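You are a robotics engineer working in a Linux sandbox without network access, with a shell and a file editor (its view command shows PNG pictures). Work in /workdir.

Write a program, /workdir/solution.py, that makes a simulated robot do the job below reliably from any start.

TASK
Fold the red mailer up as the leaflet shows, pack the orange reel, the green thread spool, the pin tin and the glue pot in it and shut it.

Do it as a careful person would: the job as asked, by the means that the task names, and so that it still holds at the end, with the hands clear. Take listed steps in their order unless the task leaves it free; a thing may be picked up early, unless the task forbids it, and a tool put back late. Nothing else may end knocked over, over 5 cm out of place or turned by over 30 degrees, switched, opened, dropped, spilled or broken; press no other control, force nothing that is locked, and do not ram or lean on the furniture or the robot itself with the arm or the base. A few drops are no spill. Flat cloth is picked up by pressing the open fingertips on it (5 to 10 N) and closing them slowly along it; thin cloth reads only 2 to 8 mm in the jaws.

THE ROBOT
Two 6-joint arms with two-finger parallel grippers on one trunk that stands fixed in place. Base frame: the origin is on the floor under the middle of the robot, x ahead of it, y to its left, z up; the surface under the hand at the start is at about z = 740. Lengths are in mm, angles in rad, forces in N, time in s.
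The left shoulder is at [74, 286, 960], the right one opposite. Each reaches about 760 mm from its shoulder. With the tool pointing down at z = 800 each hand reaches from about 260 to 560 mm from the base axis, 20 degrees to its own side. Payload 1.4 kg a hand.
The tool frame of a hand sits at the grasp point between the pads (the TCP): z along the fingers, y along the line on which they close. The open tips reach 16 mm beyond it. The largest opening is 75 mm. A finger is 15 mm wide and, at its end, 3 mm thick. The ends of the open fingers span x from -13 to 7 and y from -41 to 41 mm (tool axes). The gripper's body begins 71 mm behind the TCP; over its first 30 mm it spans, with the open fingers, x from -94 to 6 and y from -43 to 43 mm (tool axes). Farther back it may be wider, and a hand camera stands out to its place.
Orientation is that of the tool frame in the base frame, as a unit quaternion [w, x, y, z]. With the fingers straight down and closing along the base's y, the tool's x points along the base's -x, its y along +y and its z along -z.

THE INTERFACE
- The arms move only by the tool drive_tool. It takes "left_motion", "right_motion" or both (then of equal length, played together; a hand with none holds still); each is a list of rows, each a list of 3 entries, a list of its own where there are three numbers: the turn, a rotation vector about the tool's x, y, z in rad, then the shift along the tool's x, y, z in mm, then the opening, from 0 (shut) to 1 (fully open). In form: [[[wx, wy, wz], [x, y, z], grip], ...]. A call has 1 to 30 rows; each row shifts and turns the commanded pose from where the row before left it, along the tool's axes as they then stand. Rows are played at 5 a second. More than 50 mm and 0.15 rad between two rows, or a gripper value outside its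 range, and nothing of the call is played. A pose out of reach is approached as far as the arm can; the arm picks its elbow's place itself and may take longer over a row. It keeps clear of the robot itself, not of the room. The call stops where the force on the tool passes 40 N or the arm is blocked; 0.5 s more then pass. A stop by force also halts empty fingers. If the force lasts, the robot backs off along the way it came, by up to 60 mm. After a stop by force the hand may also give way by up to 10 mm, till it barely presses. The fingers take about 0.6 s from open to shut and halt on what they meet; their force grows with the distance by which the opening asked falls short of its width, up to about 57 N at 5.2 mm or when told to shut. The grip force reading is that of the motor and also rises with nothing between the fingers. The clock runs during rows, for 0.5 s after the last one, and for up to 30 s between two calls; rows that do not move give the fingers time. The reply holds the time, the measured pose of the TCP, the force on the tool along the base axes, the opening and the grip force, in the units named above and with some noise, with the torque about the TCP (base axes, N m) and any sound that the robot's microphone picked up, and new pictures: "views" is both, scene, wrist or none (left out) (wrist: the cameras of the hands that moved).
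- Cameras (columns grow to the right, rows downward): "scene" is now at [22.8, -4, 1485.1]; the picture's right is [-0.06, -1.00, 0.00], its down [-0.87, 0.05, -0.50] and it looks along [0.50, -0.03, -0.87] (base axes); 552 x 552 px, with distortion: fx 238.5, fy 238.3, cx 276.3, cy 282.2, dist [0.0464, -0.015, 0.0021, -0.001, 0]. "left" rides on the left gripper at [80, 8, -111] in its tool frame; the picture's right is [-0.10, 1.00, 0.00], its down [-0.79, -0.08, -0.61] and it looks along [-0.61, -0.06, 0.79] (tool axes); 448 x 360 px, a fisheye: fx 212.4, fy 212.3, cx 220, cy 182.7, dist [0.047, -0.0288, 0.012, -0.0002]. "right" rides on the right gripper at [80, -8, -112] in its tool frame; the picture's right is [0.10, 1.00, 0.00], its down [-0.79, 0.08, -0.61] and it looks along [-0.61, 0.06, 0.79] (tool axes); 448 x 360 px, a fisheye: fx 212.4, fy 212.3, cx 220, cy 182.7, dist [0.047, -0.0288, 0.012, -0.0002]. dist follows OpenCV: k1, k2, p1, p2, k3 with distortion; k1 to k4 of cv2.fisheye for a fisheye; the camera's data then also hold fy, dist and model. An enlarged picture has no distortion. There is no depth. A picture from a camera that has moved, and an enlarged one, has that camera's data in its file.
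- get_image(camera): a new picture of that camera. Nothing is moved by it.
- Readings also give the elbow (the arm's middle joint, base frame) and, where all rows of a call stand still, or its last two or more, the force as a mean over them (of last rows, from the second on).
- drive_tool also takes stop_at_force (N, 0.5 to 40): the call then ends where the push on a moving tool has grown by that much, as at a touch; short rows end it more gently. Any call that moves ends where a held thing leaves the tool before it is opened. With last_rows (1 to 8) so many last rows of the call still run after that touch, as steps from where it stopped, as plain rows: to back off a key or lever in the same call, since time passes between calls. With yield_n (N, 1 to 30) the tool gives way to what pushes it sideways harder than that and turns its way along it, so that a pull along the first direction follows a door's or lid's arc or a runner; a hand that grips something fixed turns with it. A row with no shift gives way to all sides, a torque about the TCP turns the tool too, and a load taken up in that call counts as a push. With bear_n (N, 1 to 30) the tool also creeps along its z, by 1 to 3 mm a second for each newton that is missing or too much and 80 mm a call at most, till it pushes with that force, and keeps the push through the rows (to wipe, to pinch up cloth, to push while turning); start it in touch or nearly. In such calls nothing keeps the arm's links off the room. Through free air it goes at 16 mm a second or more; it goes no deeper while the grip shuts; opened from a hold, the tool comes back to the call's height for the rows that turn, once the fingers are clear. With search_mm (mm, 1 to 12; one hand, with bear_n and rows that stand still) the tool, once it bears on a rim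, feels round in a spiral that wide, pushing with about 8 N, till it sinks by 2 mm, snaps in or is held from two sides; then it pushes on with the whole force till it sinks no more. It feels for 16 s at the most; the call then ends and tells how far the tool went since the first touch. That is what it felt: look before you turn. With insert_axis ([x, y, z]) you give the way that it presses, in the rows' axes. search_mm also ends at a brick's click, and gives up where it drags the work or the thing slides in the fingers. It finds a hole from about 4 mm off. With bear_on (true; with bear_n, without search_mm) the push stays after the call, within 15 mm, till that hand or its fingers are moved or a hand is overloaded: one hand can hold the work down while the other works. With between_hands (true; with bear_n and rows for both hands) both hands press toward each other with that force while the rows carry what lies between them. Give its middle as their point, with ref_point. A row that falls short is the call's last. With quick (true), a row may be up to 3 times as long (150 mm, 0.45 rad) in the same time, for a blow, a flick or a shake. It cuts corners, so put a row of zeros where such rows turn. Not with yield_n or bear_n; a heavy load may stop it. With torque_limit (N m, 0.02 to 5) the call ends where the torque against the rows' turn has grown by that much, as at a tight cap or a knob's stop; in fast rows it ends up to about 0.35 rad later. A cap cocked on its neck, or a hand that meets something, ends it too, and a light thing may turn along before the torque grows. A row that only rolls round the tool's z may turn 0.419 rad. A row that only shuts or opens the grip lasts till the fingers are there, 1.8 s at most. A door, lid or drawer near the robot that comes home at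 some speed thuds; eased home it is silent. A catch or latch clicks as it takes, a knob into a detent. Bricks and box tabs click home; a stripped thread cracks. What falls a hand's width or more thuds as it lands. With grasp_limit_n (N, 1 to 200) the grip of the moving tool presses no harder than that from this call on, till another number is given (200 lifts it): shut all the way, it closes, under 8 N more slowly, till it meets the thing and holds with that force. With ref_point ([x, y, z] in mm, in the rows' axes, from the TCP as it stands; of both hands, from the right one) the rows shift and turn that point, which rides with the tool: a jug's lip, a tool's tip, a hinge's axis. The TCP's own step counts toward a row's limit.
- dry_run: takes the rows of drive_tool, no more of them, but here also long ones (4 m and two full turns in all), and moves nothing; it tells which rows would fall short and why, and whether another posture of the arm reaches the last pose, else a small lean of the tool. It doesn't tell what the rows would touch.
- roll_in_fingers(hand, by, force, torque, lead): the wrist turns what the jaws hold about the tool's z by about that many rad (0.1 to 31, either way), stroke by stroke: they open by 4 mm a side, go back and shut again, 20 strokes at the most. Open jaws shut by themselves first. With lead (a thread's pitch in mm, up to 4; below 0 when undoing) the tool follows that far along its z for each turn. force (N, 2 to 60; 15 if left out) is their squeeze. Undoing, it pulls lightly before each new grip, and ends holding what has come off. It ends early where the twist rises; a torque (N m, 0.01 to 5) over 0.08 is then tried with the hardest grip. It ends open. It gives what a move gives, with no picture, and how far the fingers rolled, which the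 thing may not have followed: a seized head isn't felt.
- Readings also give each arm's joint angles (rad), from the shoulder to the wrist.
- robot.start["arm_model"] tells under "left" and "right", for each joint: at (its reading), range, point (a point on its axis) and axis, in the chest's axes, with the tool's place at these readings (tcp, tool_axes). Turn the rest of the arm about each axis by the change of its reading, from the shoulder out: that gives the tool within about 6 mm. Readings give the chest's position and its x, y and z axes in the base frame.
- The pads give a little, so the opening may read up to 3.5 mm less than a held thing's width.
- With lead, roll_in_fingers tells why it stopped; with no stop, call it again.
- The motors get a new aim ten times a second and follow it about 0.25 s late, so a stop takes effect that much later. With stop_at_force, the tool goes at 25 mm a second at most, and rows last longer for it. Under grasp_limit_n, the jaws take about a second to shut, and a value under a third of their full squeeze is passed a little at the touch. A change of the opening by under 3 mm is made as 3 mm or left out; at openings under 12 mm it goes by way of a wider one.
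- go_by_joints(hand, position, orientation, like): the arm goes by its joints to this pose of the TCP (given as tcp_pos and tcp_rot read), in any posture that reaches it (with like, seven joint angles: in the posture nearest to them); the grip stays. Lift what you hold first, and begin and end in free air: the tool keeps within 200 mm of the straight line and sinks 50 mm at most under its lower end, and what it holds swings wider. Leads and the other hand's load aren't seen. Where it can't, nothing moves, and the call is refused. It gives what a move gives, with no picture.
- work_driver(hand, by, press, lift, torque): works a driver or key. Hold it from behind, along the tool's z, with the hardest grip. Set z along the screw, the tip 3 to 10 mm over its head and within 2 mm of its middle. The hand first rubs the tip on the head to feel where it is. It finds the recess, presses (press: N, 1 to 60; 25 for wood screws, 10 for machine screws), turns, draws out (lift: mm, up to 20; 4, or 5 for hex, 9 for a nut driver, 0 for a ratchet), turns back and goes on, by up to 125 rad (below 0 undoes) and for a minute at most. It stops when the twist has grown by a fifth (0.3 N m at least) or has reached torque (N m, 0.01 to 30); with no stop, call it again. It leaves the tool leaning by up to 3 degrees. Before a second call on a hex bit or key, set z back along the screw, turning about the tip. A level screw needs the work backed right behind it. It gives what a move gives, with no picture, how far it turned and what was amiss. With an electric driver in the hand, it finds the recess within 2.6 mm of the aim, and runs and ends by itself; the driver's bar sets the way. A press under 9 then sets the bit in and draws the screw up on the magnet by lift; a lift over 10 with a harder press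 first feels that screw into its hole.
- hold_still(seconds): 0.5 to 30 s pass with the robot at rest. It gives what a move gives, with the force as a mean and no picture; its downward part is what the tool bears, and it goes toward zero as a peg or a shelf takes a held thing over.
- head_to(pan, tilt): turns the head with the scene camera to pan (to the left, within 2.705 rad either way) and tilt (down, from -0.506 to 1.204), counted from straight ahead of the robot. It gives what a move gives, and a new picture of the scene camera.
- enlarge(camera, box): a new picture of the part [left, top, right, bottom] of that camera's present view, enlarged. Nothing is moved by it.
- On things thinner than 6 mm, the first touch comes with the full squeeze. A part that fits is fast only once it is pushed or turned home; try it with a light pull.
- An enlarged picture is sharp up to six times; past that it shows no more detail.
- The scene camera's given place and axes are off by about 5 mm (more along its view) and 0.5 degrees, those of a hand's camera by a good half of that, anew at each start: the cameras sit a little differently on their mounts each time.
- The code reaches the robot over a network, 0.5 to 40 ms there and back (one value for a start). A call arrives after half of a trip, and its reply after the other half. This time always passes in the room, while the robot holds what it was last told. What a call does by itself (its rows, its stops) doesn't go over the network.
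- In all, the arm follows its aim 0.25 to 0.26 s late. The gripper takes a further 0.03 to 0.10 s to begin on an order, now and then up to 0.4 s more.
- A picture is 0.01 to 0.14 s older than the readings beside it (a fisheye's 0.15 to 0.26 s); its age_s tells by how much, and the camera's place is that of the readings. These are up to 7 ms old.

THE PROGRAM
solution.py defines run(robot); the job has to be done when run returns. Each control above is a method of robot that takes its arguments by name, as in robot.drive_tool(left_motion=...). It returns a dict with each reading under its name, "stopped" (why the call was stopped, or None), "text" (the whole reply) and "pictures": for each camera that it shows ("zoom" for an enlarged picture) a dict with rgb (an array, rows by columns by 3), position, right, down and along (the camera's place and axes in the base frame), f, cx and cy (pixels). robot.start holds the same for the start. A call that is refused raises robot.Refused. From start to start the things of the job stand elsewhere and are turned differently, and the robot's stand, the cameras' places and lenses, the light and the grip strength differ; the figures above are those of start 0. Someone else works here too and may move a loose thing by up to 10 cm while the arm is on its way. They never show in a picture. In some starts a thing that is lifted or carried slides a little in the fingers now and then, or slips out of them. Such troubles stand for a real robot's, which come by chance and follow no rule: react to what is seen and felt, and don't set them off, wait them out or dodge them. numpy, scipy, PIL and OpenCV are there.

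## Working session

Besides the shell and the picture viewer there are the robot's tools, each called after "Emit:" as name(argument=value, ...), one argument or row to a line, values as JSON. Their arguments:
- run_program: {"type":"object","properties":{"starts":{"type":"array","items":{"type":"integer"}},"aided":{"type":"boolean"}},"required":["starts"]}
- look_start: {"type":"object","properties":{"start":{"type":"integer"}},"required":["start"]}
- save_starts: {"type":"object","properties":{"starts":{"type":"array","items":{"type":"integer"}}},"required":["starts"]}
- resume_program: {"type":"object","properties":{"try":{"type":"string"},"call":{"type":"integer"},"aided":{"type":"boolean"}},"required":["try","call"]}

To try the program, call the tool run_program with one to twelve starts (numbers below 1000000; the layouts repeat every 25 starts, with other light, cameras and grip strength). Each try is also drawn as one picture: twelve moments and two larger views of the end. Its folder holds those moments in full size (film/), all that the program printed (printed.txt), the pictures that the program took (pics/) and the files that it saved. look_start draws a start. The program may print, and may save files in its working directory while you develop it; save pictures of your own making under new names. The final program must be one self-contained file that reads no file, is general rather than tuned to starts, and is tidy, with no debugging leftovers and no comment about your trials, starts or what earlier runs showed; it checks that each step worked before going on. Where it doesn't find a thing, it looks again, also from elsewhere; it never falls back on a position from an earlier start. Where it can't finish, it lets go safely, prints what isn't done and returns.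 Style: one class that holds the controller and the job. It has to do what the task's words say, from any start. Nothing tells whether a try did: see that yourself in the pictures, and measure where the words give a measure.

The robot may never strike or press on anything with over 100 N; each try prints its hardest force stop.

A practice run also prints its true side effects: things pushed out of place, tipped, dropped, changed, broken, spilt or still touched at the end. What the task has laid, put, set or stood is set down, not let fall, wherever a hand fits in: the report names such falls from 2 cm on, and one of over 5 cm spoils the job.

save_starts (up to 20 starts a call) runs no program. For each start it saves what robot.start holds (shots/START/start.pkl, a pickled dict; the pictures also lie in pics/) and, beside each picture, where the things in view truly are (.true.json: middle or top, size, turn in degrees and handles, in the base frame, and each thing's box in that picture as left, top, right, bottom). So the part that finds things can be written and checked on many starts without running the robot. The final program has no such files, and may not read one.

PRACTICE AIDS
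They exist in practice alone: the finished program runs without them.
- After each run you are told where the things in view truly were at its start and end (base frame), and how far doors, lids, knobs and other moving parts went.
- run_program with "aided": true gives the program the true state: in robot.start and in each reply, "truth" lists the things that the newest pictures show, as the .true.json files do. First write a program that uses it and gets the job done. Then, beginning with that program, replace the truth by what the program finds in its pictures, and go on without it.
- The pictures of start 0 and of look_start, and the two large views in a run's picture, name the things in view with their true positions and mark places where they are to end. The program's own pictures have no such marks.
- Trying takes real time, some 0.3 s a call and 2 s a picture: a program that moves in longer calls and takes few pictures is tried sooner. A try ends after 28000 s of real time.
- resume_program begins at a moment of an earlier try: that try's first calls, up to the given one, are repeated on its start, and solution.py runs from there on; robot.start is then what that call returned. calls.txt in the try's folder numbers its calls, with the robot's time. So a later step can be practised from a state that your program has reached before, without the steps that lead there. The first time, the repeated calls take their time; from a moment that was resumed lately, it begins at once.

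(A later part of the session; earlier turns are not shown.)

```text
Not done: finding the mailer, making room for it, creasing the tuck flap, raising the front and back walls, turning in the right ears, turning in the left ears, rolling the right side, rolling the left side, folding the right wing, folding the left wing, packing the pin tin, packing the orange reel, packing the glue pot, packing the green thread spool, shutting the lid

start 104: the program ran to its end; ended at 826 s after 487 calls; force stops 0; side effects: none; picture: runs/080_start104/film.png
truly, at the start (base frame, mm): red mailer middle [422.0, -47.0, 741.0], turned -74.0 degrees; orange reel middle [388.0, 238.0, 748.0], turned 33.0 degrees; red mailer inside top [426.0, -46.0, 743.0], turned -74.0 degrees; green thread spool middle [548.0, 208.0, 753.0], turned 175.0 degrees; pin tin middle [320.0, -359.0, 748.0], turned 100.0 degrees; glue pot middle [427.0, -370.0, 753.0], turned 153.0 degrees; red mailer left front ear middle [310.0, 41.0, 741.0], turned to -0.0 degrees (shut 90.0, open 0.0); red mailer left outer wall middle [390.0, 71.0, 741.0], turned to -0.0 degrees (shut 90.0, open 0.0); red mailer left wall top middle [381.0, 103.0, 741.0], turned to 0.0 degrees (shut 90.0, open 0.0); red mailer left inner wall middle [372.0, 134.0, 741.0], turned to 0.0 degrees (shut 90.0, open 0.0); red mailer right front ear middle [372.0, -181.0, 741.0], turned to -0.0 degrees (shut 90.0, open 0.0); red mailer front wall middle [340.0, -70.0, 741.0], turned to 0.0 degrees (shut 90.0, open 0.0); red mailer right outer wall middle [455.0, -166.0, 741.0], turned to -0.0 degrees (shut 90.0, open 0.0); red mailer right wall top middle [464.0, -198.0, 741.0], turned to 0.0 degrees (shut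 90.0, open 0.0); red mailer left back ear middle [473.0, 86.0, 741.0], turned to 0.0 degrees (shut 90.0, open 0.0); red mailer right inner wall middle [473.0, -229.0, 741.0], turned to 0.0 degrees (shut 90.0, open 0.0)
truly, at the end (base frame, mm): red mailer middle [402.0, 5.0, 741.0], turned -90.0 degrees; orange reel middle [405.0, 360.0, 748.0], turned 48.0 degrees; red mailer inside top [406.0, 5.0, 743.0], turned -90.0 degrees; green thread spool middle [512.0, 351.0, 753.0], turned -170.0 degrees; pin tin middle [528.0, -405.0, 748.0], turned 89.0 degrees; glue pot middle [419.0, -401.0, 753.0], turned 168.0 degrees; red mailer left inner wall middle [402.0, 194.0, 742.0], turned to -0.0 degrees (shut 90.0, open 0.0); red mailer left wall top middle [402.0, 161.0, 742.0], turned to 0.1 degrees (shut 90.0, open 0.0); red mailer right wall top middle [402.0, -125.0, 792.0], turned to 33.2 degrees (shut 90.0, open 0.0)
truly, parts that move: red mailer left front ear turns from 90 (shut) to 0 (open) degrees: -0 at the start, -39.2 to 167.5 on the way, 89.8 at the end; red mailer left outer wall turns from 90 (shut) to 0 (open) degrees: -0 at the start, -0 to 0.9 on the way, 0.3 at the end; red mailer left wall top turns from 90 (shut) to 0 (open) degrees: 0 at the start, -0.1 to 0.1 on the way, 0.1 at the end; red mailer left inner wall turns from 90 (shut) to 0 (open) degrees: 0 at the start, -0.1 to 0 on the way, -0 at the end; red mailer right front ear turns from 90 (shut) to 0 (open) degrees: -0 at the start, -39.2 to 162.4 on the way, 88 at the end; red mailer front wall turns from 90 (shut) to 0 (open) degrees: 0 at the start, 0 to 151.7 on the way, 90.4 at the end; red mailer right outer wall turns from 90 (shut) to 0 (open) degrees: -0 at the start,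 -0 to 90.5 on the way, 52 at the end; red mailer right wall top turns from 90 (shut) to 0 (open) degrees: 0 at the start, -0.1 to 60 on the way, 33.2 at the end
Setback: the edge of the card cannot be lifted
Not done: rolling the right side, rolling the left side, folding the right wing, folding the left wing, packing the pin tin, packing the orange reel, packing the glue pot, packing the green thread spool, shutting the lid

start 107: the program ran to its end; ended at 1271 s after 735 calls; force stops 0; side effects: none; picture: runs/080_start107/film.png
truly, at the start (base frame, mm): red mailer middle [485.0, -96.0, 741.0], turned -94.0 degrees; orange reel middle [454.0, 232.0, 748.0], turned -117.0 degrees; red mailer inside top [489.0, -96.0, 743.0], turned -94.0 degrees; green thread spool middle [350.0, 134.0, 753.0], turned -84.0 degrees; pin tin middle [527.0, -379.0, 748.0], turned 38.0 degrees; glue pot middle [637.0, -408.0, 753.0], turned -61.0 degrees; red mailer left front ear middle [409.0, 25.0, 741.0], turned to -0.0 degrees (shut 90.0, open 0.0); red mailer right front ear middle [392.0, -204.0, 741.0], turned to -0.0 degrees (shut 90.0, open 0.0); red mailer front wall middle [399.0, -89.0, 741.0], turned to 0.0 degrees (shut 90.0, open 0.0); red mailer right outer wall middle [475.0, -218.0, 741.0], turned to -0.0 degrees (shut 90.0, open 0.0); red mailer left outer wall middle [494.0, 27.0, 741.0], turned to -0.0 degrees (shut 90.0, open 0.0); red mailer left wall top middle [497.0, 60.0, 741.0], turned to 0.0 degrees (shut 90.0, open 0.0); red mailer left inner wall middle [499.0, 92.0, 741.0], turned to 0.0 degrees (shut 90.0, open 0.0); red mailer right wall top middle [473.0, -251.0, 741.0], turned to 0.0 degrees (shut 90.0, open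 0.0); red mailer right inner wall middle [470.0, -283.0, 741.0], turned to 0.0 degrees (shut 90.0, open 0.0); red mailer right back ear middle [560.0, -217.0, 741.0], turned to 0.0 degrees (shut 90.0, open 0.0)
truly, at the end (base frame, mm): red mailer middle [409.0, -10.0, 741.0], turned -88.0 degrees; green thread spool middle [392.0, 8.0, 756.0], turned -39.0 degrees
truly, parts that move: red mailer left front ear turns from 90 (shut) to 0 (open) degrees: -0 at the start, -41.6 to 164.8 on the way, 89.5 at the end; red mailer right front ear turns from 90 (shut) to 0 (open) degrees: -0 at the start, -41.6 to 164 on the way, 89.5 at the end; red mailer front wall turns from 90 (shut) to 0 (open) degrees: 0 at the start, 0 to 152.5 on the way, 89.2 at the end; red mailer right outer wall turns from 90 (shut) to 0 (open) degrees: -0 at the start, -0.2 to 90.5 on the way, 89.5 at the end; red mailer left outer wall turns from 90 (shut) to 0 (open) degrees: -0 at the start, -0 to 90.5 on the way, 89.5 at the end; red mailer left wall top turns from 90 (shut) to 0 (open) degrees: 0 at the start, -0.1 to 98.1 on the way, 88.5 at the end; red mailer left inner wall turns from 90 (shut) to 0 (open) degrees: 0 at the start, -0.1 to 109.8 on the way, 90.8 at the end; red mailer right wall top turns from 90 (shut) to 0 (open) degrees: 0 at the start, -0.1 to 98.6 on the way, 88.6 at the end
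The mailer is folded, packed and shut.

start 108: the program ran to its end; ended at 755 s after 436 calls; force stops 0; side effects: none; picture: runs/080_start108/film.png
truly, at the start (base frame, mm): red mailer middle [436.0, 107.0, 741.0], turned -90.0 degrees; orange reel middle [599.0, 316.0, 748.0], turned -169.0 degrees; red mailer inside top [440.0, 107.0, 743.0], turned -90.0 degrees; green thread spool middle [366.0, 457.0, 753.0], turned 88.0 degrees; pin tin middle [590.0, -193.0, 748.0], turned 52.0 degrees; glue pot middle [357.0, -196.0, 753.0], turned 10.0 degrees; red mailer right front ear middle [351.0, -8.0, 741.0], turned to -0.0 degrees (shut 90.0, open 0.0); red mailer right inner wall middle [436.0, -82.0, 741.0], turned to 0.0 degrees (shut 90.0, open 0.0); red mailer right wall top middle [436.0, -49.0, 741.0], turned to 0.0 degrees (shut 90.0, open 0.0); red mailer left front ear middle [351.0, 221.0, 741.0], turned to -0.0 degrees (shut 90.0, open 0.0); red mailer right outer wall middle [436.0, -16.0, 741.0], turned to -0.0 degrees (shut 90.0, open 0.0); red mailer left outer wall middle [435.0, 230.0, 741.0], turned to -0.0 degrees (shut 90.0, open 0.0); red mailer front wall middle [350.0, 106.0, 741.0], turned to 0.0 degrees (shut 90.0, open 0.0); red mailer left wall top middle [435.0, 262.0, 741.0], turned to 0.0 degrees (shut 90.0, open 0.0); red mailer left inner wall middle [435.0, 295.0, 741.0], turned to 0.0 degrees (shut 90.0, open 0.0); red mailer right back ear middle [520.0, -8.0, 741.0], turned to 0.0 degrees (shut 90.0, open 0.0)
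truly, at the end (base frame, mm): red mailer middle [410.0, -1.0, 741.0], turned -90.0 degrees; orange reel middle [443.0, 381.0, 748.0], turned -170.0 degrees; red mailer inside top [414.0, -1.0, 743.0], turned -90.0 degrees; green thread spool middle [366.0, 457.0, 753.0], turned 88.0 degrees; pin tin middle [521.0, -408.0, 748.0], turned 88.0 degrees; glue pot middle [409.0, -403.0, 753.0], turned -35.0 degrees; red mailer right inner wall middle [410.0, -190.0, 742.0], turned to -0.0 degrees (shut 90.0, open 0.0); red mailer left inner wall middle [410.0, 187.0, 742.0], turned to -0.1 degrees (shut 90.0, open 0.0); red mailer right wall top middle [410.0, -157.0, 742.0], turned to -0.0 degrees (shut 90.0, open 0.0); red mailer left wall top middle [410.0, 154.0, 742.0], turned to -0.1 degrees (shut 90.0, open 0.0)
truly, parts that move: red mailer right front ear turns from 90 (shut) to 0 (open) degrees: -0 at the start, -64.2 to 166.6 on the way, 89.5 at the end; red mailer right inner wall turns from 90 (shut) to 0 (open) degrees: 0 at the start, -0.2 to 0 on the way, -0 at the end; red mailer right wall top turns from 90 (shut) to 0 (open) degrees: 0 at the start, -0.2 to 0 on the way, -0 at the end; red mailer left front ear turns from 90 (shut) to 0 (open) degrees: -0 at the start, -64.2 to 148.1 on the way, 85.8 at the end; red mailer right outer wall turns from 90 (shut) to 0 (open) degrees: -0 at the start, -0.2 to 0.9 on the way, 0 at the end; red mailer left outer wall turns from 90 (shut) to 0 (open) degrees: -0 at the start, -0 to 0.5 on the way, 0.1 at the end; red mailer front wall turns from 90 (shut) to 0 (open) degrees: 0 at the start, -0.1 to 157.8 on the way, 62.9 at the end; red mailer left wall top turns from 90 (shut) to 0 (open) degrees: 0 at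 the start, -0.1 to 0.2 on the way, -0.1 at the end
Not done: turning in the left ears, rolling the right side, rolling the left side, folding the right wing, folding the left wing, packing the pin tin, packing the orange reel, packing the glue pot, packing the green thread spool, shutting the lid

start 110: the program ran to its end; ended at 1559 s after 873 calls; force stops 0; side effects: none; picture: runs/080_start110/film.png
truly, at the start (base frame, mm): red mailer middle [476.0, 43.0, 741.0], turned 158.0 degrees; orange reel middle [419.0, 251.0, 748.0], turned 119.0 degrees; red mailer inside top [475.0, 39.0, 743.0], turned 158.0 degrees; green thread spool middle [546.0, 239.0, 753.0], turned -1.0 degrees; pin tin middle [764.0, -145.0, 748.0], turned -47.0 degrees; glue pot middle [511.0, -327.0, 753.0], turned -135.0 degrees; red mailer right lid wing middle [316.0, -77.0, 741.0], turned to 0.0 degrees (shut 90.0, open 0.0); red mailer lid middle [413.0, -115.0, 741.0], turned to -0.0 degrees (shut 90.0, open 0.0); red mailer right back ear middle [338.0, 7.0, 741.0], turned to 0.0 degrees (shut 90.0, open 0.0); red mailer tuck flap middle [383.0, -190.0, 741.0], turned to -0.0 degrees (shut 90.0, open 0.0); red mailer back wall middle [444.0, -37.0, 741.0], turned to -0.0 degrees (shut 90.0, open 0.0); red mailer right outer wall middle [362.0, 89.0, 741.0], turned to -0.0 degrees (shut 90.0, open 0.0); red mailer left lid wing middle [509.0, -155.0, 741.0], turned to 0.0 degrees (shut 90.0, open 0.0); red mailer right wall top middle [332.0, 101.0, 741.0], turned to -0.0 degrees (shut 90.0, open 0.0); red mailer right inner wall middle [302.0, 113.0, 741.0], turned to -0.0 degrees (shut 90.0, open 0.0); red mailer left back ear middle [551.0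, -79.0, 741.0], turned to 0.0 degrees (shut 90.0, open 0.0)
truly, at the end (base frame, mm): red mailer middle [403.0, -6.0, 741.0], turned -87.0 degrees; green thread spool middle [389.0, 16.0, 756.0], turned 2.0 degrees
truly, parts that move: red mailer right lid wing turns from 90 (shut) to 0 (open) degrees: 0 at the start, 0 to 172 on the way, 92.6 at the end; red mailer lid turns from 90 (shut) to 0 (open) degrees: -0 at the start, -8.8 to 91.4 on the way, 91.4 at the end; red mailer right back ear turns from 90 (shut) to 0 (open) degrees: 0 at the start, -70 to 162.3 on the way, 89.5 at the end; red mailer tuck flap turns from 90 (shut) to 0 (open) degrees: -0 at the start, -0 to 111.6 on the way, 88.2 at the end; red mailer back wall turns from 90 (shut) to 0 (open) degrees: -0 at the start, -0 to 160.7 on the way, 91.1 at the end; red mailer right outer wall turns from 90 (shut) to 0 (open) degrees: -0 at the start, -0.1 to 90.4 on the way, 89.5 at the end; red mailer left lid wing turns from 90 (shut) to 0 (open) degrees: 0 at the start, 0 to 172 on the way, 92.9 at the end; red mailer right wall top turns from 90 (shut) to 0 (open) degrees: -0 at the start, -0.1 to 99.3 on the way, 88.2 at the end
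Setback: the finger has not got under the side
Setback: the finger has not got under the side
The mailer is folded, packed and shut.

start 113: the program ran to its end; ended at 759 s after 441 calls; force stops 0; side effects: none; picture: runs/080_start113/film.png
truly, at the start (base frame, mm): red mailer middle [337.0, -34.0, 741.0], turned -105.0 degrees; orange reel middle [446.0, 334.0, 748.0], turned 167.0 degrees; red mailer inside top [340.0, -35.0, 743.0], turned -105.0 degrees; green thread spool middle [328.0, 351.0, 753.0], turned 114.0 degrees; pin tin middle [312.0, -332.0, 748.0], turned 51.0 degrees; glue pot middle [457.0, -304.0, 753.0], turned -109.0 degrees; red mailer left front ear middle [284.0, 98.0, 741.0], turned to -0.0 degrees (shut 90.0, open 0.0); red mailer left outer wall middle [368.0, 84.0, 741.0], turned to -0.0 degrees (shut 90.0, open 0.0); red mailer left wall top middle [377.0, 116.0, 741.0], turned to 0.0 degrees (shut 90.0, open 0.0); red mailer left inner wall middle [385.0, 147.0, 741.0], turned to 0.0 degrees (shut 90.0, open 0.0); red mailer front wall middle [254.0, -12.0, 741.0], turned to 0.0 degrees (shut 90.0, open 0.0); red mailer left back ear middle [448.0, 55.0, 741.0], turned to 0.0 degrees (shut 90.0, open 0.0); red mailer right outer wall middle [305.0, -153.0, 741.0], turned to -0.0 degrees (shut 90.0, open 0.0); red mailer right wall top middle [296.0, -185.0, 741.0], turned to 0.0 degrees (shut 90.0, open 0.0); red mailer right front ear middle [225.0, -124.0, 741.0], turned to -0.0 degrees (shut 90.0, open 0.0); red mailer right back ear middle [389.0, -167.0, 741.0], turned to 0.0 degrees (shut 90.0, open 0.0)
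truly, at the end (base frame, mm): red mailer middle [401.0, 6.0, 741.0], turned -92.0 degrees; orange reel middle [431.0, 357.0, 748.0], turned 167.0 degrees; red mailer inside top [405.0, 6.0, 743.0], turned -92.0 degrees; green thread spool middle [328.0, 351.0, 753.0], turned 114.0 degrees; pin tin middle [408.0, -407.0, 748.0], turned 90.0 degrees; glue pot middle [513.0, -403.0, 753.0], turned -109.0 degrees; red mailer left inner wall middle [409.0, 194.0, 742.0], turned to -0.0 degrees (shut 90.0, open 0.0); red mailer left wall top middle [408.0, 162.0, 742.0], turned to 0.0 degrees (shut 90.0, open 0.0); red mailer right wall top middle [395.0, -124.0, 792.0], turned to 32.6 degrees (shut 90.0, open 0.0); red mailer left outer wall middle [406.0, 129.0, 742.0], turned to 0.2 degrees (shut 90.0, open 0.0)
truly, parts that move: red mailer left front ear turns from 90 (shut) to 0 (open) degrees: -0 at the start, -44.7 to 166.5 on the way, 89 at the end; red mailer left outer wall turns from 90 (shut) to 0 (open) degrees: -0 at the start, -0 to 0.3 on the way, 0.2 at the end; red mailer left wall top turns from 90 (shut) to 0 (open) degrees: 0 at the start, -0.1 to 0.2 on the way, 0 at the end; red mailer left inner wall turns from 90 (shut) to 0 (open) degrees: 0 at the start, 0 to 0.1 on the way, -0 at the end; red mailer front wall turns from 90 (shut) to 0 (open) degrees: 0 at the start, 0 to 153.2 on the way, 91.2 at the end; red mailer left back ear turns from 90 (shut) to 0 (open) degrees: 0 at the start, -73.9 to 165 on the way, 86.3 at the end; red mailer right outer wall turns from 90 (shut) to 0 (open) degrees: -0 at the start, -0 to 90.5 on the way, 52 at the end; red mailer right wall top turns from 90 (shut) to 0 (open) degrees: 0 at the start, -0.1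 to 60 on the way, 32.6 at the end
Not done: rolling the right side, rolling the left side, folding the right wing, folding the left wing, packing the pin tin, packing the orange reel, packing the glue pot, packing the green thread spool, shutting the lid

start 115: the program ran to its end; ended at 1221 s after 697 calls; force stops 0; side effects: none; picture: runs/080_start115/film.png
truly, at the start (base frame, mm): red mailer middle [435.0, 49.0, 741.0], turned -92.0 degrees; orange reel middle [306.0, 387.0, 748.0], turned 62.0 degrees; red mailer inside top [439.0, 49.0, 743.0], turned -92.0 degrees; green thread spool middle [444.0, 341.0, 753.0], turned -114.0 degrees; pin tin middle [585.0, -142.0, 748.0], turned -105.0 degrees; glue pot middle [262.0, -189.0, 753.0], turned -12.0 degrees; red mailer right front ear middle [346.0, -63.0, 741.0], turned to -0.0 degrees (shut 90.0, open 0.0); red mailer front wall middle [349.0, 52.0, 741.0], turned to 0.0 degrees (shut 90.0, open 0.0); red mailer left front ear middle [354.0, 167.0, 741.0], turned to -0.0 degrees (shut 90.0, open 0.0); red mailer right outer wall middle [430.0, -74.0, 741.0], turned to -0.0 degrees (shut 90.0, open 0.0); red mailer right wall top middle [429.0, -107.0, 741.0], turned to 0.0 degrees (shut 90.0, open 0.0); red mailer right inner wall middle [428.0, -139.0, 741.0], turned to 0.0 degrees (shut 90.0, open 0.0); red mailer left outer wall middle [439.0, 172.0, 741.0], turned to -0.0 degrees (shut 90.0, open 0.0); red mailer left wall top middle [440.0, 205.0, 741.0], turned to 0.0 degrees (shut 90.0, open 0.0); red mailer left inner wall middle [441.0, 237.0, 741.0], turned to 0.0 degrees (shut 90.0, open 0.0); red mailer right back ear middle [515.0, -68.0, 741.0], turned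 to 0.0 degrees (shut 90.0, open 0.0)
truly, at the end (base frame, mm): red mailer middle [414.0, 0.0, 741.0], turned -86.0 degrees; green thread spool middle [398.0, 21.0, 756.0], turned -113.0 degrees
truly, parts that move: red mailer right front ear turns from 90 (shut) to 0 (open) degrees: -0 at the start, -44 to 165.4 on the way, 89.5 at the end; red mailer front wall turns from 90 (shut) to 0 (open) degrees: 0 at the start, 0 to 152.6 on the way, 89.3 at the end; red mailer left front ear turns from 90 (shut) to 0 (open) degrees: -0 at the start, -44 to 165.2 on the way, 89.5 at the end; red mailer right outer wall turns from 90 (shut) to 0 (open) degrees: -0 at the start, -0 to 90.5 on the way, 89.5 at the end; red mailer right wall top turns from 90 (shut) to 0 (open) degrees: 0 at the start, -0.1 to 99.3 on the way, 90.4 at the end; red mailer right inner wall turns from 90 (shut) to 0 (open) degrees: 0 at the start, -0.9 to 109.1 on the way, 88.9 at the end; red mailer left outer wall turns from 90 (shut) to 0 (open) degrees: -0 at the start, -0 to 90.5 on the way, 89.5 at the end; red mailer left wall top turns from 90 (shut) to 0 (open) degrees: 0 at the start, -0.1 to 99.4 on the way, 89.2 at the end
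The mailer is folded, packed and shut.

start 119: the program ran to its end; ended at 1285 s after 723 calls; force stops 0; side effects: none; picture: runs/080_start119/film.png
truly, at the start (base frame, mm): red mailer middle [475.0, -85.0, 741.0], turned 148.0 degrees; orange reel middle [380.0, 207.0, 748.0], turned -32.0 degrees; red mailer inside top [473.0, -88.0, 743.0], turned 148.0 degrees; green thread spool middle [501.0, 142.0, 753.0], turned -46.0 degrees; pin tin middle [408.0, -482.0, 748.0], turned 101.0 degrees; glue pot middle [608.0, -337.0, 753.0], turned -127.0 degrees; red mailer right inner wall middle [316.0, 16.0, 741.0], turned to 0.0 degrees (shut 90.0, open 0.0); red mailer right wall top middle [343.0, -1.0, 741.0], turned to 0.0 degrees (shut 90.0, open 0.0); red mailer right outer wall middle [371.0, -19.0, 741.0], turned to -0.0 degrees (shut 90.0, open 0.0); red mailer right back ear middle [333.0, -95.0, 741.0], turned to 0.0 degrees (shut 90.0, open 0.0); red mailer right front ear middle [423.0, 48.0, 741.0], turned to -0.0 degrees (shut 90.0, open 0.0); red mailer right lid wing middle [296.0, -174.0, 741.0], turned to 0.0 degrees (shut 90.0, open 0.0); red mailer back wall middle [429.0, -158.0, 741.0], turned to -0.0 degrees (shut 90.0, open 0.0); red mailer front wall middle [521.0, -13.0, 741.0], turned to 0.0 degrees (shut 90.0, open 0.0); red mailer lid middle [384.0, -229.0, 741.0], turned to -0.0 degrees (shut 90.0, open 0.0); red mailer tuck flap middle [340.0, -297.0, 741.0], turned to -0.0 degrees (shut 90.0, open 0.0)
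truly, at the end (base frame, mm): red mailer middle [400.0, -3.0, 741.0], turned -87.0 degrees; green thread spool middle [386.0, 17.0, 756.0], turned -30.0 degrees
truly, parts that move: red mailer right inner wall turns from 90 (shut) to 0 (open) degrees: 0 at the start, -0.9 to 107.3 on the way, 90.3 at the end; red mailer right wall top turns from 90 (shut) to 0 (open) degrees: 0 at the start, -0.2 to 98.1 on the way, 89 at the end; red mailer right outer wall turns from 90 (shut) to 0 (open) degrees: -0 at the start, -0 to 90.4 on the way, 89.5 at the end; red mailer right back ear turns from 90 (shut) to 0 (open) degrees: 0 at the start, -65.7 to 164.5 on the way, 89.5 at the end; red mailer right front ear turns from 90 (shut) to 0 (open) degrees: -0 at the start, -47.3 to 168.5 on the way, 89.5 at the end; red mailer right lid wing turns from 90 (shut) to 0 (open) degrees: 0 at the start, 0 to 172 on the way, 92.8 at the end; red mailer back wall turns from 90 (shut) to 0 (open) degrees: -0 at the start, -0 to 159.7 on the way, 91.3 at the end; red mailer front wall turns from 90 (shut) to 0 (open) degrees: 0 at the start, 0 to 153.4 on the way, 89.1 at the end
The mailer is folded, packed and shut.

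start 120: the program ran to its end; ended at 1232 s after 701 calls; force stops 0; side effects: none; picture: runs/080_start120/film.png
truly, at the start (base frame, mm): red mailer middle [521.0, 46.0, 741.0], turned 146.0 degrees; orange reel middle [314.0, 357.0, 748.0], turned 40.0 degrees; red mailer inside top [519.0, 42.0, 743.0], turned 146.0 degrees; green thread spool middle [298.0, 229.0, 753.0], turned -120.0 degrees; pin tin middle [404.0, -301.0, 748.0], turned -32.0 degrees; glue pot middle [549.0, -244.0, 753.0], turned 87.0 degrees; red mailer tuck flap middle [380.0, -162.0, 741.0], turned to -0.0 degrees (shut 90.0, open 0.0); red mailer right inner wall middle [366.0, 151.0, 741.0], turned to 0.0 degrees (shut 90.0, open 0.0); red mailer right wall top middle [392.0, 133.0, 741.0], turned to 0.0 degrees (shut 90.0, open 0.0); red mailer lid middle [425.0, -95.0, 741.0], turned to -0.0 degrees (shut 90.0, open 0.0); red mailer right outer wall middle [419.0, 115.0, 741.0], turned to -0.0 degrees (shut 90.0, open 0.0); red mailer right back ear middle [379.0, 40.0, 741.0], turned to 0.0 degrees (shut 90.0, open 0.0); red mailer right lid wing middle [339.0, -38.0, 741.0], turned to 0.0 degrees (shut 90.0, open 0.0); red mailer left lid wing middle [511.0, -154.0, 741.0], turned to 0.0 degrees (shut 90.0, open 0.0); red mailer right front ear middle [474.0, 180.0, 741.0], turned to -0.0 degrees (shut 90.0, open 0.0); red mailer back wall middle [473.0, -26.0, 741.0], turned to -0.0 degrees (shut 90.0, open 0.0)
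truly, at the end (base frame, mm): red mailer middle [417.0, 2.0, 741.0], turned -87.0 degrees; green thread spool middle [403.0, 21.0, 756.0], turned -44.0 degrees
truly, parts that move: red mailer tuck flap turns from 90 (shut) to 0 (open) degrees: -0 at the start, -0 to 116.9 on the way, 88.4 at the end; red mailer right inner wall turns from 90 (shut) to 0 (open) degrees: 0 at the start, -0.1 to 109.6 on the way, 91.8 at the end; red mailer right wall top turns from 90 (shut) to 0 (open) degrees: 0 at the start, -0.1 to 98.7 on the way, 87.5 at the end; red mailer lid turns from 90 (shut) to 0 (open) degrees: -0 at the start, -7.8 to 91.1 on the way, 91.1 at the end; red mailer right outer wall turns from 90 (shut) to 0 (open) degrees: -0 at the start, -0 to 90.5 on the way, 89.5 at the end; red mailer right back ear turns from 90 (shut) to 0 (open) degrees: 0 at the start, -65.9 to 164 on the way, 89.5 at the end; red mailer right lid wing turns from 90 (shut) to 0 (open) degrees: 0 at the start, 0 to 172 on the way, 92.1 at the end; red mailer left lid wing turns from 90 (shut) to 0 (open) degrees: 0 at the start, 0 to 172 on the way, 92 at the end
The mailer is folded, packed and shut.

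start 122: the program ran to its end; ended at 1347 s after 775 calls; force stops 0; side effects: none; picture: runs/080_start122/film.png
truly, at the start (base frame, mm): red mailer middle [473.0, -121.0, 741.0], turned -131.0 degrees; orange reel middle [453.0, 323.0, 748.0], turned -130.0 degrees; red mailer inside top [476.0, -124.0, 743.0], turned -131.0 degrees; green thread spool middle [383.0, 176.0, 753.0], turned -59.0 degrees; pin tin middle [345.0, -474.0, 748.0], turned 64.0 degrees; glue pot middle [466.0, -423.0, 753.0], turned 100.0 degrees; red mailer front wall middle [409.0, -65.0, 741.0], turned to 0.0 degrees (shut 90.0, open 0.0); red mailer left front ear middle [485.0, 21.0, 741.0], turned to -0.0 degrees (shut 90.0, open 0.0); red mailer right front ear middle [334.0, -152.0, 741.0], turned to -0.0 degrees (shut 90.0, open 0.0); red mailer left outer wall middle [554.0, -28.0, 741.0], turned to -0.0 degrees (shut 90.0, open 0.0); red mailer right outer wall middle [393.0, -214.0, 741.0], turned to -0.0 degrees (shut 90.0, open 0.0); red mailer left wall top middle [576.0, -3.0, 741.0], turned to 0.0 degrees (shut 90.0, open 0.0); red mailer right wall top middle [371.0, -239.0, 741.0], turned to 0.0 degrees (shut 90.0, open 0.0); red mailer left inner wall middle [597.0, 21.0, 741.0], turned to 0.0 degrees (shut 90.0, open 0.0); red mailer right inner wall middle [350.0, -263.0, 741.0], turned to 0.0 degrees (shut 90.0, open 0.0); red mailer back wall middle [539.0, -177.0, 741.0], turned to -0.0 degrees (shut 90.0, open 0.0)
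truly, at the end (base frame, mm): red mailer middle [407.0, 0.0, 741.0], turned -82.0 degrees; green thread spool middle [387.0, 18.0, 756.0], turned -22.0 degrees
truly, parts that move: red mailer front wall turns from 90 (shut) to 0 (open) degrees: 0 at the start, 0 to 152.9 on the way, 89.1 at the end; red mailer left front ear turns from 90 (shut) to 0 (open) degrees: -0 at the start, -43 to 166.7 on the way, 89.5 at the end; red mailer right front ear turns from 90 (shut) to 0 (open) degrees: -0 at the start, -43 to 160.3 on the way, 89.5 at the end; red mailer left outer wall turns from 90 (shut) to 0 (open) degrees: -0 at the start, -0 to 90.5 on the way, 89.5 at the end; red mailer right outer wall turns from 90 (shut) to 0 (open) degrees: -0 at the start, -0 to 90.5 on the way, 89.5 at the end; red mailer left wall top turns from 90 (shut) to 0 (open) degrees: 0 at the start, -0.2 to 98.3 on the way, 87.8 at the end; red mailer right wall top turns from 90 (shut) to 0 (open) degrees: 0 at the start, -0.2 to 98.8 on the way, 88.3 at the end; red mailer left inner wall turns from 90 (shut) to 0 (open) degrees: 0 at the start, -0.2 to 111.1 on the way, 91.5 at the end
Setback: the hands see too little of the blank
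The mailer is folded, packed and shut.
```

```bash
cd /workdir && wc -l src/* && cat src/60_fold*
```

```text
   40 src/00_head.py
   61 src/05_box.py
  146 src/10_geom.py
  196 src/20_vis.py
   53 src/25_find.py
  204 src/30_ctrl.py
  203 src/40_see.py
  133 src/50_blank.py
  345 src/60_fold.py
  251 src/70_items.py
   91 src/80_shut.py
   54 src/99_run.py
 1777 total

    # ---------------------------------------------------------------- folding

    def beside(self, hand, out, up, tilt, opening=0.0, finger=0, inward=0.0, lift=0.0, ahead=0.0, roll=90, veer=0,
               forward=0.0, lean=0):
        """A waypoint in line with the box's edges: out toward the hand's own side, and ahead, of the box's middle.

        The hand leans inward, turned forward by veer. With roll 90 its fingers are one behind the other,
        the outer one being finger 1; with roll 0 they are side by side.
        """
        side, axes = SIDE[hand], spin((self.pose[2] + 45) % 90 - 45)
        return stop(self.at([0, 0, 0]) + axes @ [ahead, side * out, up],
                    axes @ pointing(side * (veer - 90), tilt, -side * roll) @ turn([0, -np.radians(lean), 0]), opening,
                    axes @ [forward, -side * inward, lift], side * finger)

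    def on_arc(self, hand, hinge, angle, radius, tilt, squeeze=0.0, drive=0.0, **options):
        """A waypoint on an arc round a hinge (out, up), pushing toward the hinge (squeeze) and along the arc (drive)."""
        cos, sin = np.cos(np.radians(angle)), np.sin(np.radians(angle))
        return self.beside(hand, hinge[0] + radius * cos, hinge[1] + radius * sin, tilt,
                           inward=squeeze * cos + drive * sin, lift=drive * cos - squeeze * sin, **options)

    def polar(self, hand, hinge, finger=0):
        """Angle and radius of a fingertip about a hinge (out, up)."""
        side, axes = SIDE[hand], spin((self.pose[2] + 45) % 90 - 45)
        _, out, up = axes.T @ (self.fingertip(hand, side * finger) - self.at([0, 0, 0])) * [1, side, 1] - [0, *hinge]
        return np.degrees(np.arctan2(up, out)), np.hypot(out, up)

    def pry(self, hand, hinge, length, need, squeeze=15.0, enough=39.0, ahead=0.0):
        """Crease a flat panel up by the friction of a fingertip on its edge; need is the force that this takes.

        Where the tip slips off early, the edge stays a little raised, and the next bite gets under it.
        """
        def goal(angle, squeeze, drive, radius=length - 2):
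            return self.on_arc(hand, (hinge, 2), angle, radius, 15, squeeze, drive, opening=24, finger=1, ahead=ahead)

        for _ in range(6):
            self.land(60, False, **{hand: goal(-2, 0, -1.5, length + 14)})
            self.move(3, rest=0, **{hand: goal(-2, 1, -1.5, length + 5)})
            self.move(1.2, rest=0, **{hand: goal(-2, 4, -1.5)})
            self.move(3, rest=0, **{hand: goal(-2, squeeze, -2)})
            self.move(3, **{hand: [goal(2, squeeze, need / 2), goal(12, squeeze, need)]})
            angle, bite, stride = 0, squeeze, 13
            for _ in range(8):
                reached, radius = self.polar(hand, (hinge, 2), 1)
                self.where(hand, f'pry {reached:.0f} {radius:.1f}' + self.told())  #DBG
                slipped = reached > (angle + 28 if angle < 29 else 90) or radius < length - 10 and reached < 55
                if slipped:
                    break
                stride += 3 * (reached < angle + 6)
                angle, bite = reached, bite * (0.55 if reached > angle + 14.5 else 0.91)
                if angle > enough:
                    break
                self.move(4, **{hand: goal(angle + stride, bite, need + 1.2)})
            self.move(5, **{hand: [goal(angle + 13 * slipped, 0, need), goal(max(angle, 20), 0, 0, length + 8),
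                                   goal(20, 0, 0, length + 22)]})
            if angle > enough:
                return
        raise Setback('the edge of the card cannot be lifted')

    def crush(self, hand, hinge, until, radius, tilt, ahead=0.0):
        """Press a panel that leans inward further down, harder and harder, till it is folded that far."""
        for press in (7, 9, 11, 13, 15, 18):
            goal = self.on_arc(hand, hinge, until + 4, radius, tilt, ahead=ahead)
            self.move(4, **{hand: self.altered(goal, push=(0, 0, -press))})
            self.where(hand, f'crush {self.polar(hand, hinge)[0] % 360:.0f}' + self.told())  #DBG
            if self.polar(hand, hinge)[0] % 360 > until - 4:
                break

    def hold(self, hand, out, tilt, ahead=0.0, brace=3.0):
        """Hold the card down under shut fingers."""
        self.land(**{hand: self.beside(hand, out, CARD, tilt, lift=-25, ahead=ahead)})
        self.move(4, rest=0, **{hand: self.beside(hand, out, CARD, tilt, lift=-25, ahead=ahead, inward=brace)})

    def lift_flap(self):
        """Crease the tuck flap up a little, so that a finger gets under the lid."""
        self.slide_blank()
        self.hold('left', -165, 40, brace=6)
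        self.pry('right', 225.2, 52.8, 3.2)
        self.rise(*HANDS)
        self.stand_back()
        self.folds['flap'] = 25

    def flap_is_up(self):
        self.survey({'flap': 40})
        return self.folds['flap'] > 9

    def raise_walls(self):
        """Fold the front and the back wall well past upright, so that they stay up."""
        def front(angle, radius, tilt=35, drive=0.0):
            return self.on_arc('left', (56.5, 2), angle, radius, tilt, 0, drive, ahead=-25)

        def back(angle, radius, tilt, drive=0.0):
            return self.on_arc('right', (56.5, 2), angle, radius, tilt, 0, drive)

        if self.folds['front'] > 70:
            self.carry(LID_RIGHT)
        elif self.folds['front'] < 15:
            self.slide_blank()
        self.hold('right', 30, 45, -25)
        if self.folds['front'] < 15:
            self.pry('left', 56.5, 58.5, 4.5, ahead=-25)
        else:
            self.land(60, False, left=front(8, 76))
        self.move(8, rest=0, left=[front(8, 76), front(6, 50)])
        self.move(5, left=[front(25, 47, 35, 4), front(50, 47, 40, 4), front(75, 47, 50, 4), front(100, 47, 58, 4),
                           front(120, 48, 62, 4), front(140, 49, 62, 7)])
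        self.move(4, left=self.altered(front(152, 46, 62), push=(0, 0, -9)))
        self.where('left', 'pressed'); self.peek()  #DBG
        if self.polar('left', (56.5, 2))[0] % 360 > 166:
            raise Setback('the finger has not got under the front wall')
        self.rise('right')
        self.crush('left', (56.5, 2), 169, 48, 54, -25)
        self.move(4, left=self.altered(front(156, 46, 62), push=(0, 0, -8)))
        self.where('left', 'alone')  #DBG
        self.folds.update({'front': 153, ('front ear', 1): -50, ('front ear', -1): -50})
        self.survey({('front ear', side): 25 for side in (1, -1)})
        flap = np.radians(self.folds['flap'])
        depth = 163 + 52.8 * (np.cos(flap) - 0.55 * np.sin(flap))
        self.land(check=False, right=back(0.5, 232, 54))
        for way in ([back(0.5, depth, 54), back(7, depth - 10, 64, 1), back(20, 172, 68, 1.3)],
                    [back(35, 155, 68, 1.3), back(50, 145, 68, 1.3), back(70, 120, 62, 1.5), back(85, 80, 55, 2)],
                    [back(98, 57, 50, 3), back(118, 56, 42, 4)], [back(140, 55, 32, 5)]):
            self.move(6, right=way)
        self.move(6, right=self.altered(back(145, 54, 28), push=(0, 0, -6)))
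        self.move(10, left=[front(135, 49, 62, 1), front(105, 48, 62), front(70, 48, 62), front(20, 130, 55)])
        self.peek()  #DBG
        self.crush('right', (56.5, 2), 169, 51, 28)
        self.move(8, rest=0, right=[back(130, 50, 38, 1), back(100, 52, 48), back(70, 56, 50), back(50, 130, 45)])
        self.rise('left')
        self.stand_back()

    def walls_are_up(self):
        self.choose(*({'front': front, 'back': back, **{ear: -15 * (front > 0) for ear in EARS}}
                      for front, back in ((88, 85), (88, 40), (88, 0), (0, 0))))
        self.survey({'back': 30, 'front': 25, **{ear: 20 for ear in EARS}})
        return min(self.folds['front'], self.folds['back']) > 60

    def carry(self, target=LID_AWAY):
        """Take the box by its front wall and slide it to a pose, in as many grips as the wrist needs."""
        def grip(pose, roll):
            return stop(on_table(pose, [0, -56.5, 30]), pointing(pose[2], 0, roll), 0)

        for _ in range(5):
            self.survey({'back': 10})
            if not off_by(self.pose, target, (15, 20, 5)):
                return
            wanted = np.r_[target[:2] - self.pose[:2], wrap(target[2] - self.pose[2])]
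            poses = np.linspace(self.pose, self.pose + wanted, 10)
            ways = [list(takewhile(lambda goal: self.posture('left', goal)[1] > 0.1,
                                   (grip(pose, roll) for pose in poses))) for roll in (0, 180)]
            way = max(ways, key=len)
            if len(way) < 2:
                break
            self.swing(rest=0, left=self.altered(way[0], (-30, 170, 60), opening=50))
            self.move(15, left=self.altered(way[0], (0, 0, 50), opening=50))
            self.make_sure()
            self.move(15, left=self.altered(way[0], opening=50))
            self.move(10, rest=2, left=way[0])
            self.where('left', 'gripped'); self.peek()  #DBG
            self.pose = poses[len(way) - 1]
            self.move(10, left=[self.altered(goal, (0, 0, 1)) for goal in way])
            self.move(10, left=self.altered(way[-1], opening=30))
            self.move(15, rest=0, left=[self.altered(way[-1], (0, 0, 50), opening=30),
                                        self.altered(way[-1], (-30, 170, 60), opening=30)])
            self.stand_back('left')
        raise Setback('the box does not come into place')

    def pin_floor(self, hand, out, veer=90, brace=0.0):
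        """Hold the box down by its floor, reaching in over the front wall."""
        goal = self.beside(hand, out, CARD, 35, lift=-22, roll=0, veer=veer, ahead=10)
        self.swing(rest=0, **{hand: self.aside(hand, self.drawn_back(goal, 80))})
        self.move(**{hand: self.drawn_back(goal, 80)})
        self.make_sure()
        self.move(12, rest=0, **{hand: self.altered(goal, (0, 0, 10))})
        self.move(4, **{hand: [self.altered(goal), goal]})
        self.move(4, **{hand: self.beside(hand, out, CARD, 35, lift=-22, roll=0, veer=veer, ahead=10, inward=brace)})
        self.where(hand, 'hold')  #DBG
        self.make_sure()

    def turn_ears(self, hand):
        """Sweep both ears on this hand's side inward, well past square, while the other hand holds the floor."""
        def goal(end, angle, radius, drive=0.0, up=18.0):
            cos, sin = np.cos(np.radians(angle)), np.sin(np.radians(angle))
            return self.beside(hand, 90 + radius * cos, up, 57, inward=drive * sin, forward=-end * drive * cos,
                               ahead=end * (56.5 - radius * sin), veer=np.clip(angle, *((35, 42) if end > 0 else (0, 10))))

        self.carry()
        other, ears = OTHER[hand], {1: ('back ear', -SIDE[hand]), -1: ('front ear', -SIDE[hand])}
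        self.pin_floor(other, 30)
        for end in [end for end, ear in ears.items() if self.folds[ear] < 83]:
            self.swing(rest=0, **{hand: goal(end, -20, 130, up=70)})
            self.move(15, rest=0, **{hand: [goal(end, -45, 90), goal(end, -62, 78)]})
            self.move(7, rest=0, **{hand: goal(end, -67 - 3 * end, 62 - 8 * end)})
            angles = np.array([-45, -22, 0, 22, 44, 66, 88, 108, 126, 140, 150, 156 + 2 * end])
            lows = np.interp(angles, [44, 100], [end < 0, 0])
            self.follow(hand, [goal(end, angle, 36 + 6 * low, np.clip(angle / 20 + 1, 0, 1.5), 19.5 + 1.5 * end - 7 * low)
                               for angle, low in zip(angles, lows)])
            self.where(hand, 'ear'); self.peek()  #DBG
            self.folds[ears[end]] = 88
            self.move(8, rest=0, **{hand: [goal(end, 125, 34, up=30), goal(end, 85, 30, up=42), goal(end, 50, 35, up=48),
                                           goal(end, 10, 130, up=80)]})
            self.where(hand, 'left' + self.told())  #DBG
        self.stand_back(hand)
        self.withdraw(other)

    def ears_are_in(self, hand):
        self.survey({'back': 12})
        self.gauge('front', 65, 105)
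        return min([self.gauge((ear, -SIDE[hand]), -50, 115) for ear in ('front ear', 'back ear')]) >= 83

    def square_walls(self, hand):
        """Nudge the back and the front wall upright, so that their ears lie low enough for a side to close over them."""
        def back(out, ahead, forward=0.0):
            return self.beside(hand, out, 100, 34, ahead=ahead, forward=forward)

        def front(out, up, ahead, forward=0.0):
            return self.beside(hand, out, up, 45, ahead=ahead, forward=forward, veer=50, roll=0)

        behind = max(100, 75 + 148 / np.tan(np.radians(self.folds['back'])))
        self.swing(rest=0, **{hand: back(190, behind - 5)})
        self.move(15, rest=0, **{hand: back(100, behind)})
        self.follow(hand, [back(100, ahead, -0.5) for ahead in (behind - 20, (behind + 44) / 2, 68, 66, 65)])
        self.where(hand, 'back' + self.told())  #DBG
        self.move(12, rest=0, **{hand: [back(100, 90), back(200, 90), back(200, 0)]})
        self.where(hand, 'back' + self.told())  #DBG
        self.swing(rest=0, **{hand: front(130, 70, -95)})
        self.move(12, rest=0, **{hand: [front(112, 43, -92), front(70, 43, -86)]})
        self.move(5, **{hand: front(65, 45, -58, 4)})
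        self.where(hand, 'front' + self.told())  #DBG
        self.move(12, rest=0, **{hand: [front(70, 45, -80), front(130, 70, -95)]})
        self.where(hand, 'front' + self.told())  #DBG

    def astride(self, hand, out, up, tilt, opening):
        """A waypoint for the outer of two fingers that straddle a side."""
        return self.beside(hand, out, up, tilt, opening, 1, lean=31, ahead=-5)

    def roll_over(self, hand):
        """Raise the side on this hand's side, fold its inner wall over the ears and end astride it."""
        def arc(height, angle, radius, opening=0, drive=1.0, pull=0.0):
            return self.on_arc(hand, (93.3, height), angle, radius, 45, -pull, drive, opening=opening, finger=-1,
                               lean=31, ahead=-5)

        self.pin_floor(OTHER[hand], 36, 82, 3)
        if min(self.folds['front'], self.folds['back']) < 87:
            self.square_walls(hand)
        self.pry(hand, 159, 58, 2.5, 10, 46)
        self.peek()  #DBG
        self.move(10, rest=0, **{hand: [arc(2, 10, 150, drive=0), arc(2, 2, 140, drive=0)]})
        self.move(6, **{hand: [arc(2, 3, 112, drive=0), arc(2, 18, 102), arc(2, 38, 96), arc(2, 58, 91),
                               arc(2, 78, 88, 30), arc(2, 92, 88, 66)]})
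        self.where(hand, 'up')  #DBG
        if not self.choose(side_folds(hand, 0, 0, 0), side_folds(hand, 87, 15, 5)):
            raise Setback('the finger has not got under the side')
        self.follow(hand, [arc(60, angle, radius, 66, 3.5, 1.5) for angle, radius in
                           ((108, 32), (125, 35), (143, 39), (161, 43), (178, 46))])
        self.where(hand, 'over' + self.told())  #DBG
        self.move(4, **{hand: [self.astride(hand, *way) for way in ((95, 17, 32, 56), (95, 14, 22, 46), (96, 12, 15, 39))]})
        self.where(hand, 'astride'); self.peek()  #DBG
        self.withdraw(OTHER[hand])

    def pinch_side(self, hand):
        """Pinch a side's two walls together, lightly enough for the inner one to slide down into its slots."""
        self.move(4, **{hand: self.astride(hand, 104, 10, -7, 36)})
        for opening in (29, 23, 18):
            self.grip(hand, opening)
            self.where(hand, f'pinch {self.reply[hand + "_gripper_force"]} ' + self.told())  #DBG
        for squeeze, press in ((6, 3), (7, 4), (5, 6), (10, 8), (7, 8), (14, 10), (6, 6), (20, 10)):
            self.move(4, **{hand: self.astride(hand, 97, 12, -7, 15)})
            self.grip(hand, 0, squeeze)
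            self.where(hand, f'pinch {self.reply[hand + "_gripper_force"]} ' + self.told())  #DBG
            if 'click' not in self.heard:
                level = self.arms[hand].goal
                self.move(3, **{hand: self.altered(level, (0, 0, -3), push=(0, 0, -press))})
                self.where(hand, f'pinch {self.reply[hand + "_gripper_force"]} ' + self.told())  #DBG
                self.move(6, rest=0, **{hand: self.altered(level, (0, 0, -2))})
            self.grip(hand, 15, squeeze)
            if 'click' in self.heard:
                break
        self.grip(hand, 34 if 'click' in self.heard else OPEN)
        self.withdraw(hand)

    def roll_side(self, hand):
        """Roll up the side on this hand's side, till its tabs click into the floor."""
        self.carry()
        self.heard = ''
        if self.folds['outer', -SIDE[hand]] < 78:
            self.roll_over(hand)
        else:
            self.swing(rest=0, **{hand: self.aside(hand, self.astride(hand, 108, 85, -7, 44))})
            self.move(12, **{hand: [self.astride(hand, 108, up, -7, 44) for up in (85, 30)]})
        self.pinch_side(hand)
        if self.side_stands(hand):
            self.press_side(hand)

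    def side_stands(self, hand):
        """Look whether a side stands rolled, has sprung open or lies flat."""
        rolled = side_folds(hand, 90, 90, 90)
        if self.choose(rolled, side_folds(hand, 50, 55, 55), side_folds(hand, 45, 10, 5), side_folds(hand, 0, 0, 0)):
            self.survey(side_folds(hand, 25, 30, 30))
            return False
        self.folds.update({(ear, -SIDE[hand]): 90 for ear in ('front ear', 'back ear')}, front=90, back=90)
        self.survey()
        return True

    def side_is_fast(self, hand):
        return self.side_stands(hand) and 'click' in self.heard

    def press_side(self, hand):
        """Press a side's inner wall down till its tabs are home."""
        def goal(up, press=0):
            return self.beside(hand, 85, up, 20, lift=-press, roll=-90, veer=90)

        self.swing(rest=0, **{hand: self.aside(hand, goal(120))})
        self.move(rest=0, **{hand: [goal(120), goal(75)]})
        self.follow(hand, [goal(72), goal(70)])
        for press in (4, 10, 16):
            self.move(4, **{hand: goal(62, press)})
            self.where(hand, f'press {press}' + self.told())  #DBG
        self.withdraw(hand)

    def turn_wing(self, hand):
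        """Sweep the lid's wing on this hand's side forward, well past square."""
        def goal(angle, radius, drive=0.0):
            cos, sin = np.cos(np.radians(angle)), np.sin(np.radians(angle))
            return self.beside(hand, 82 + radius * cos, 100, 45, inward=drive * sin, forward=-drive * cos,
                               ahead=58 - radius * sin, veer=np.clip(angle, 12, 48))

        self.carry()
        other = OTHER[hand]
        self.pin_floor(other, 30)
        self.swing(rest=0, **{hand: goal(-18, 120)})
        self.move(15, rest=0, **{hand: [goal(-40, 60), goal(-50, 40)]})
        self.follow(hand, [goal(angle, 33, np.clip(angle / 15 + 1.5, 0, 2.5))
                           for angle in (-22, 0, 22, 44, 66, 88, 108, 126, 142, 156, 168, 174)])
        self.where(hand, 'wing'); self.peek()  #DBG
        self.folds['wing', -SIDE[hand]] = 82
        self.move(8, rest=0, **{hand: [goal(140, 33), goal(115, 33), goal(80, 35), goal(45, 45), goal(25, 130)]})
        self.stand_back(hand)
        self.where(hand, 'left' + self.told())  #DBG
        self.withdraw(other)

    def wing_is_in(self, hand):
        wing = 'wing', -SIDE[hand]
        self.survey({wing: 30, 'lid': 10, 'flap': 15})
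        return self.folds[wing] > 82
```

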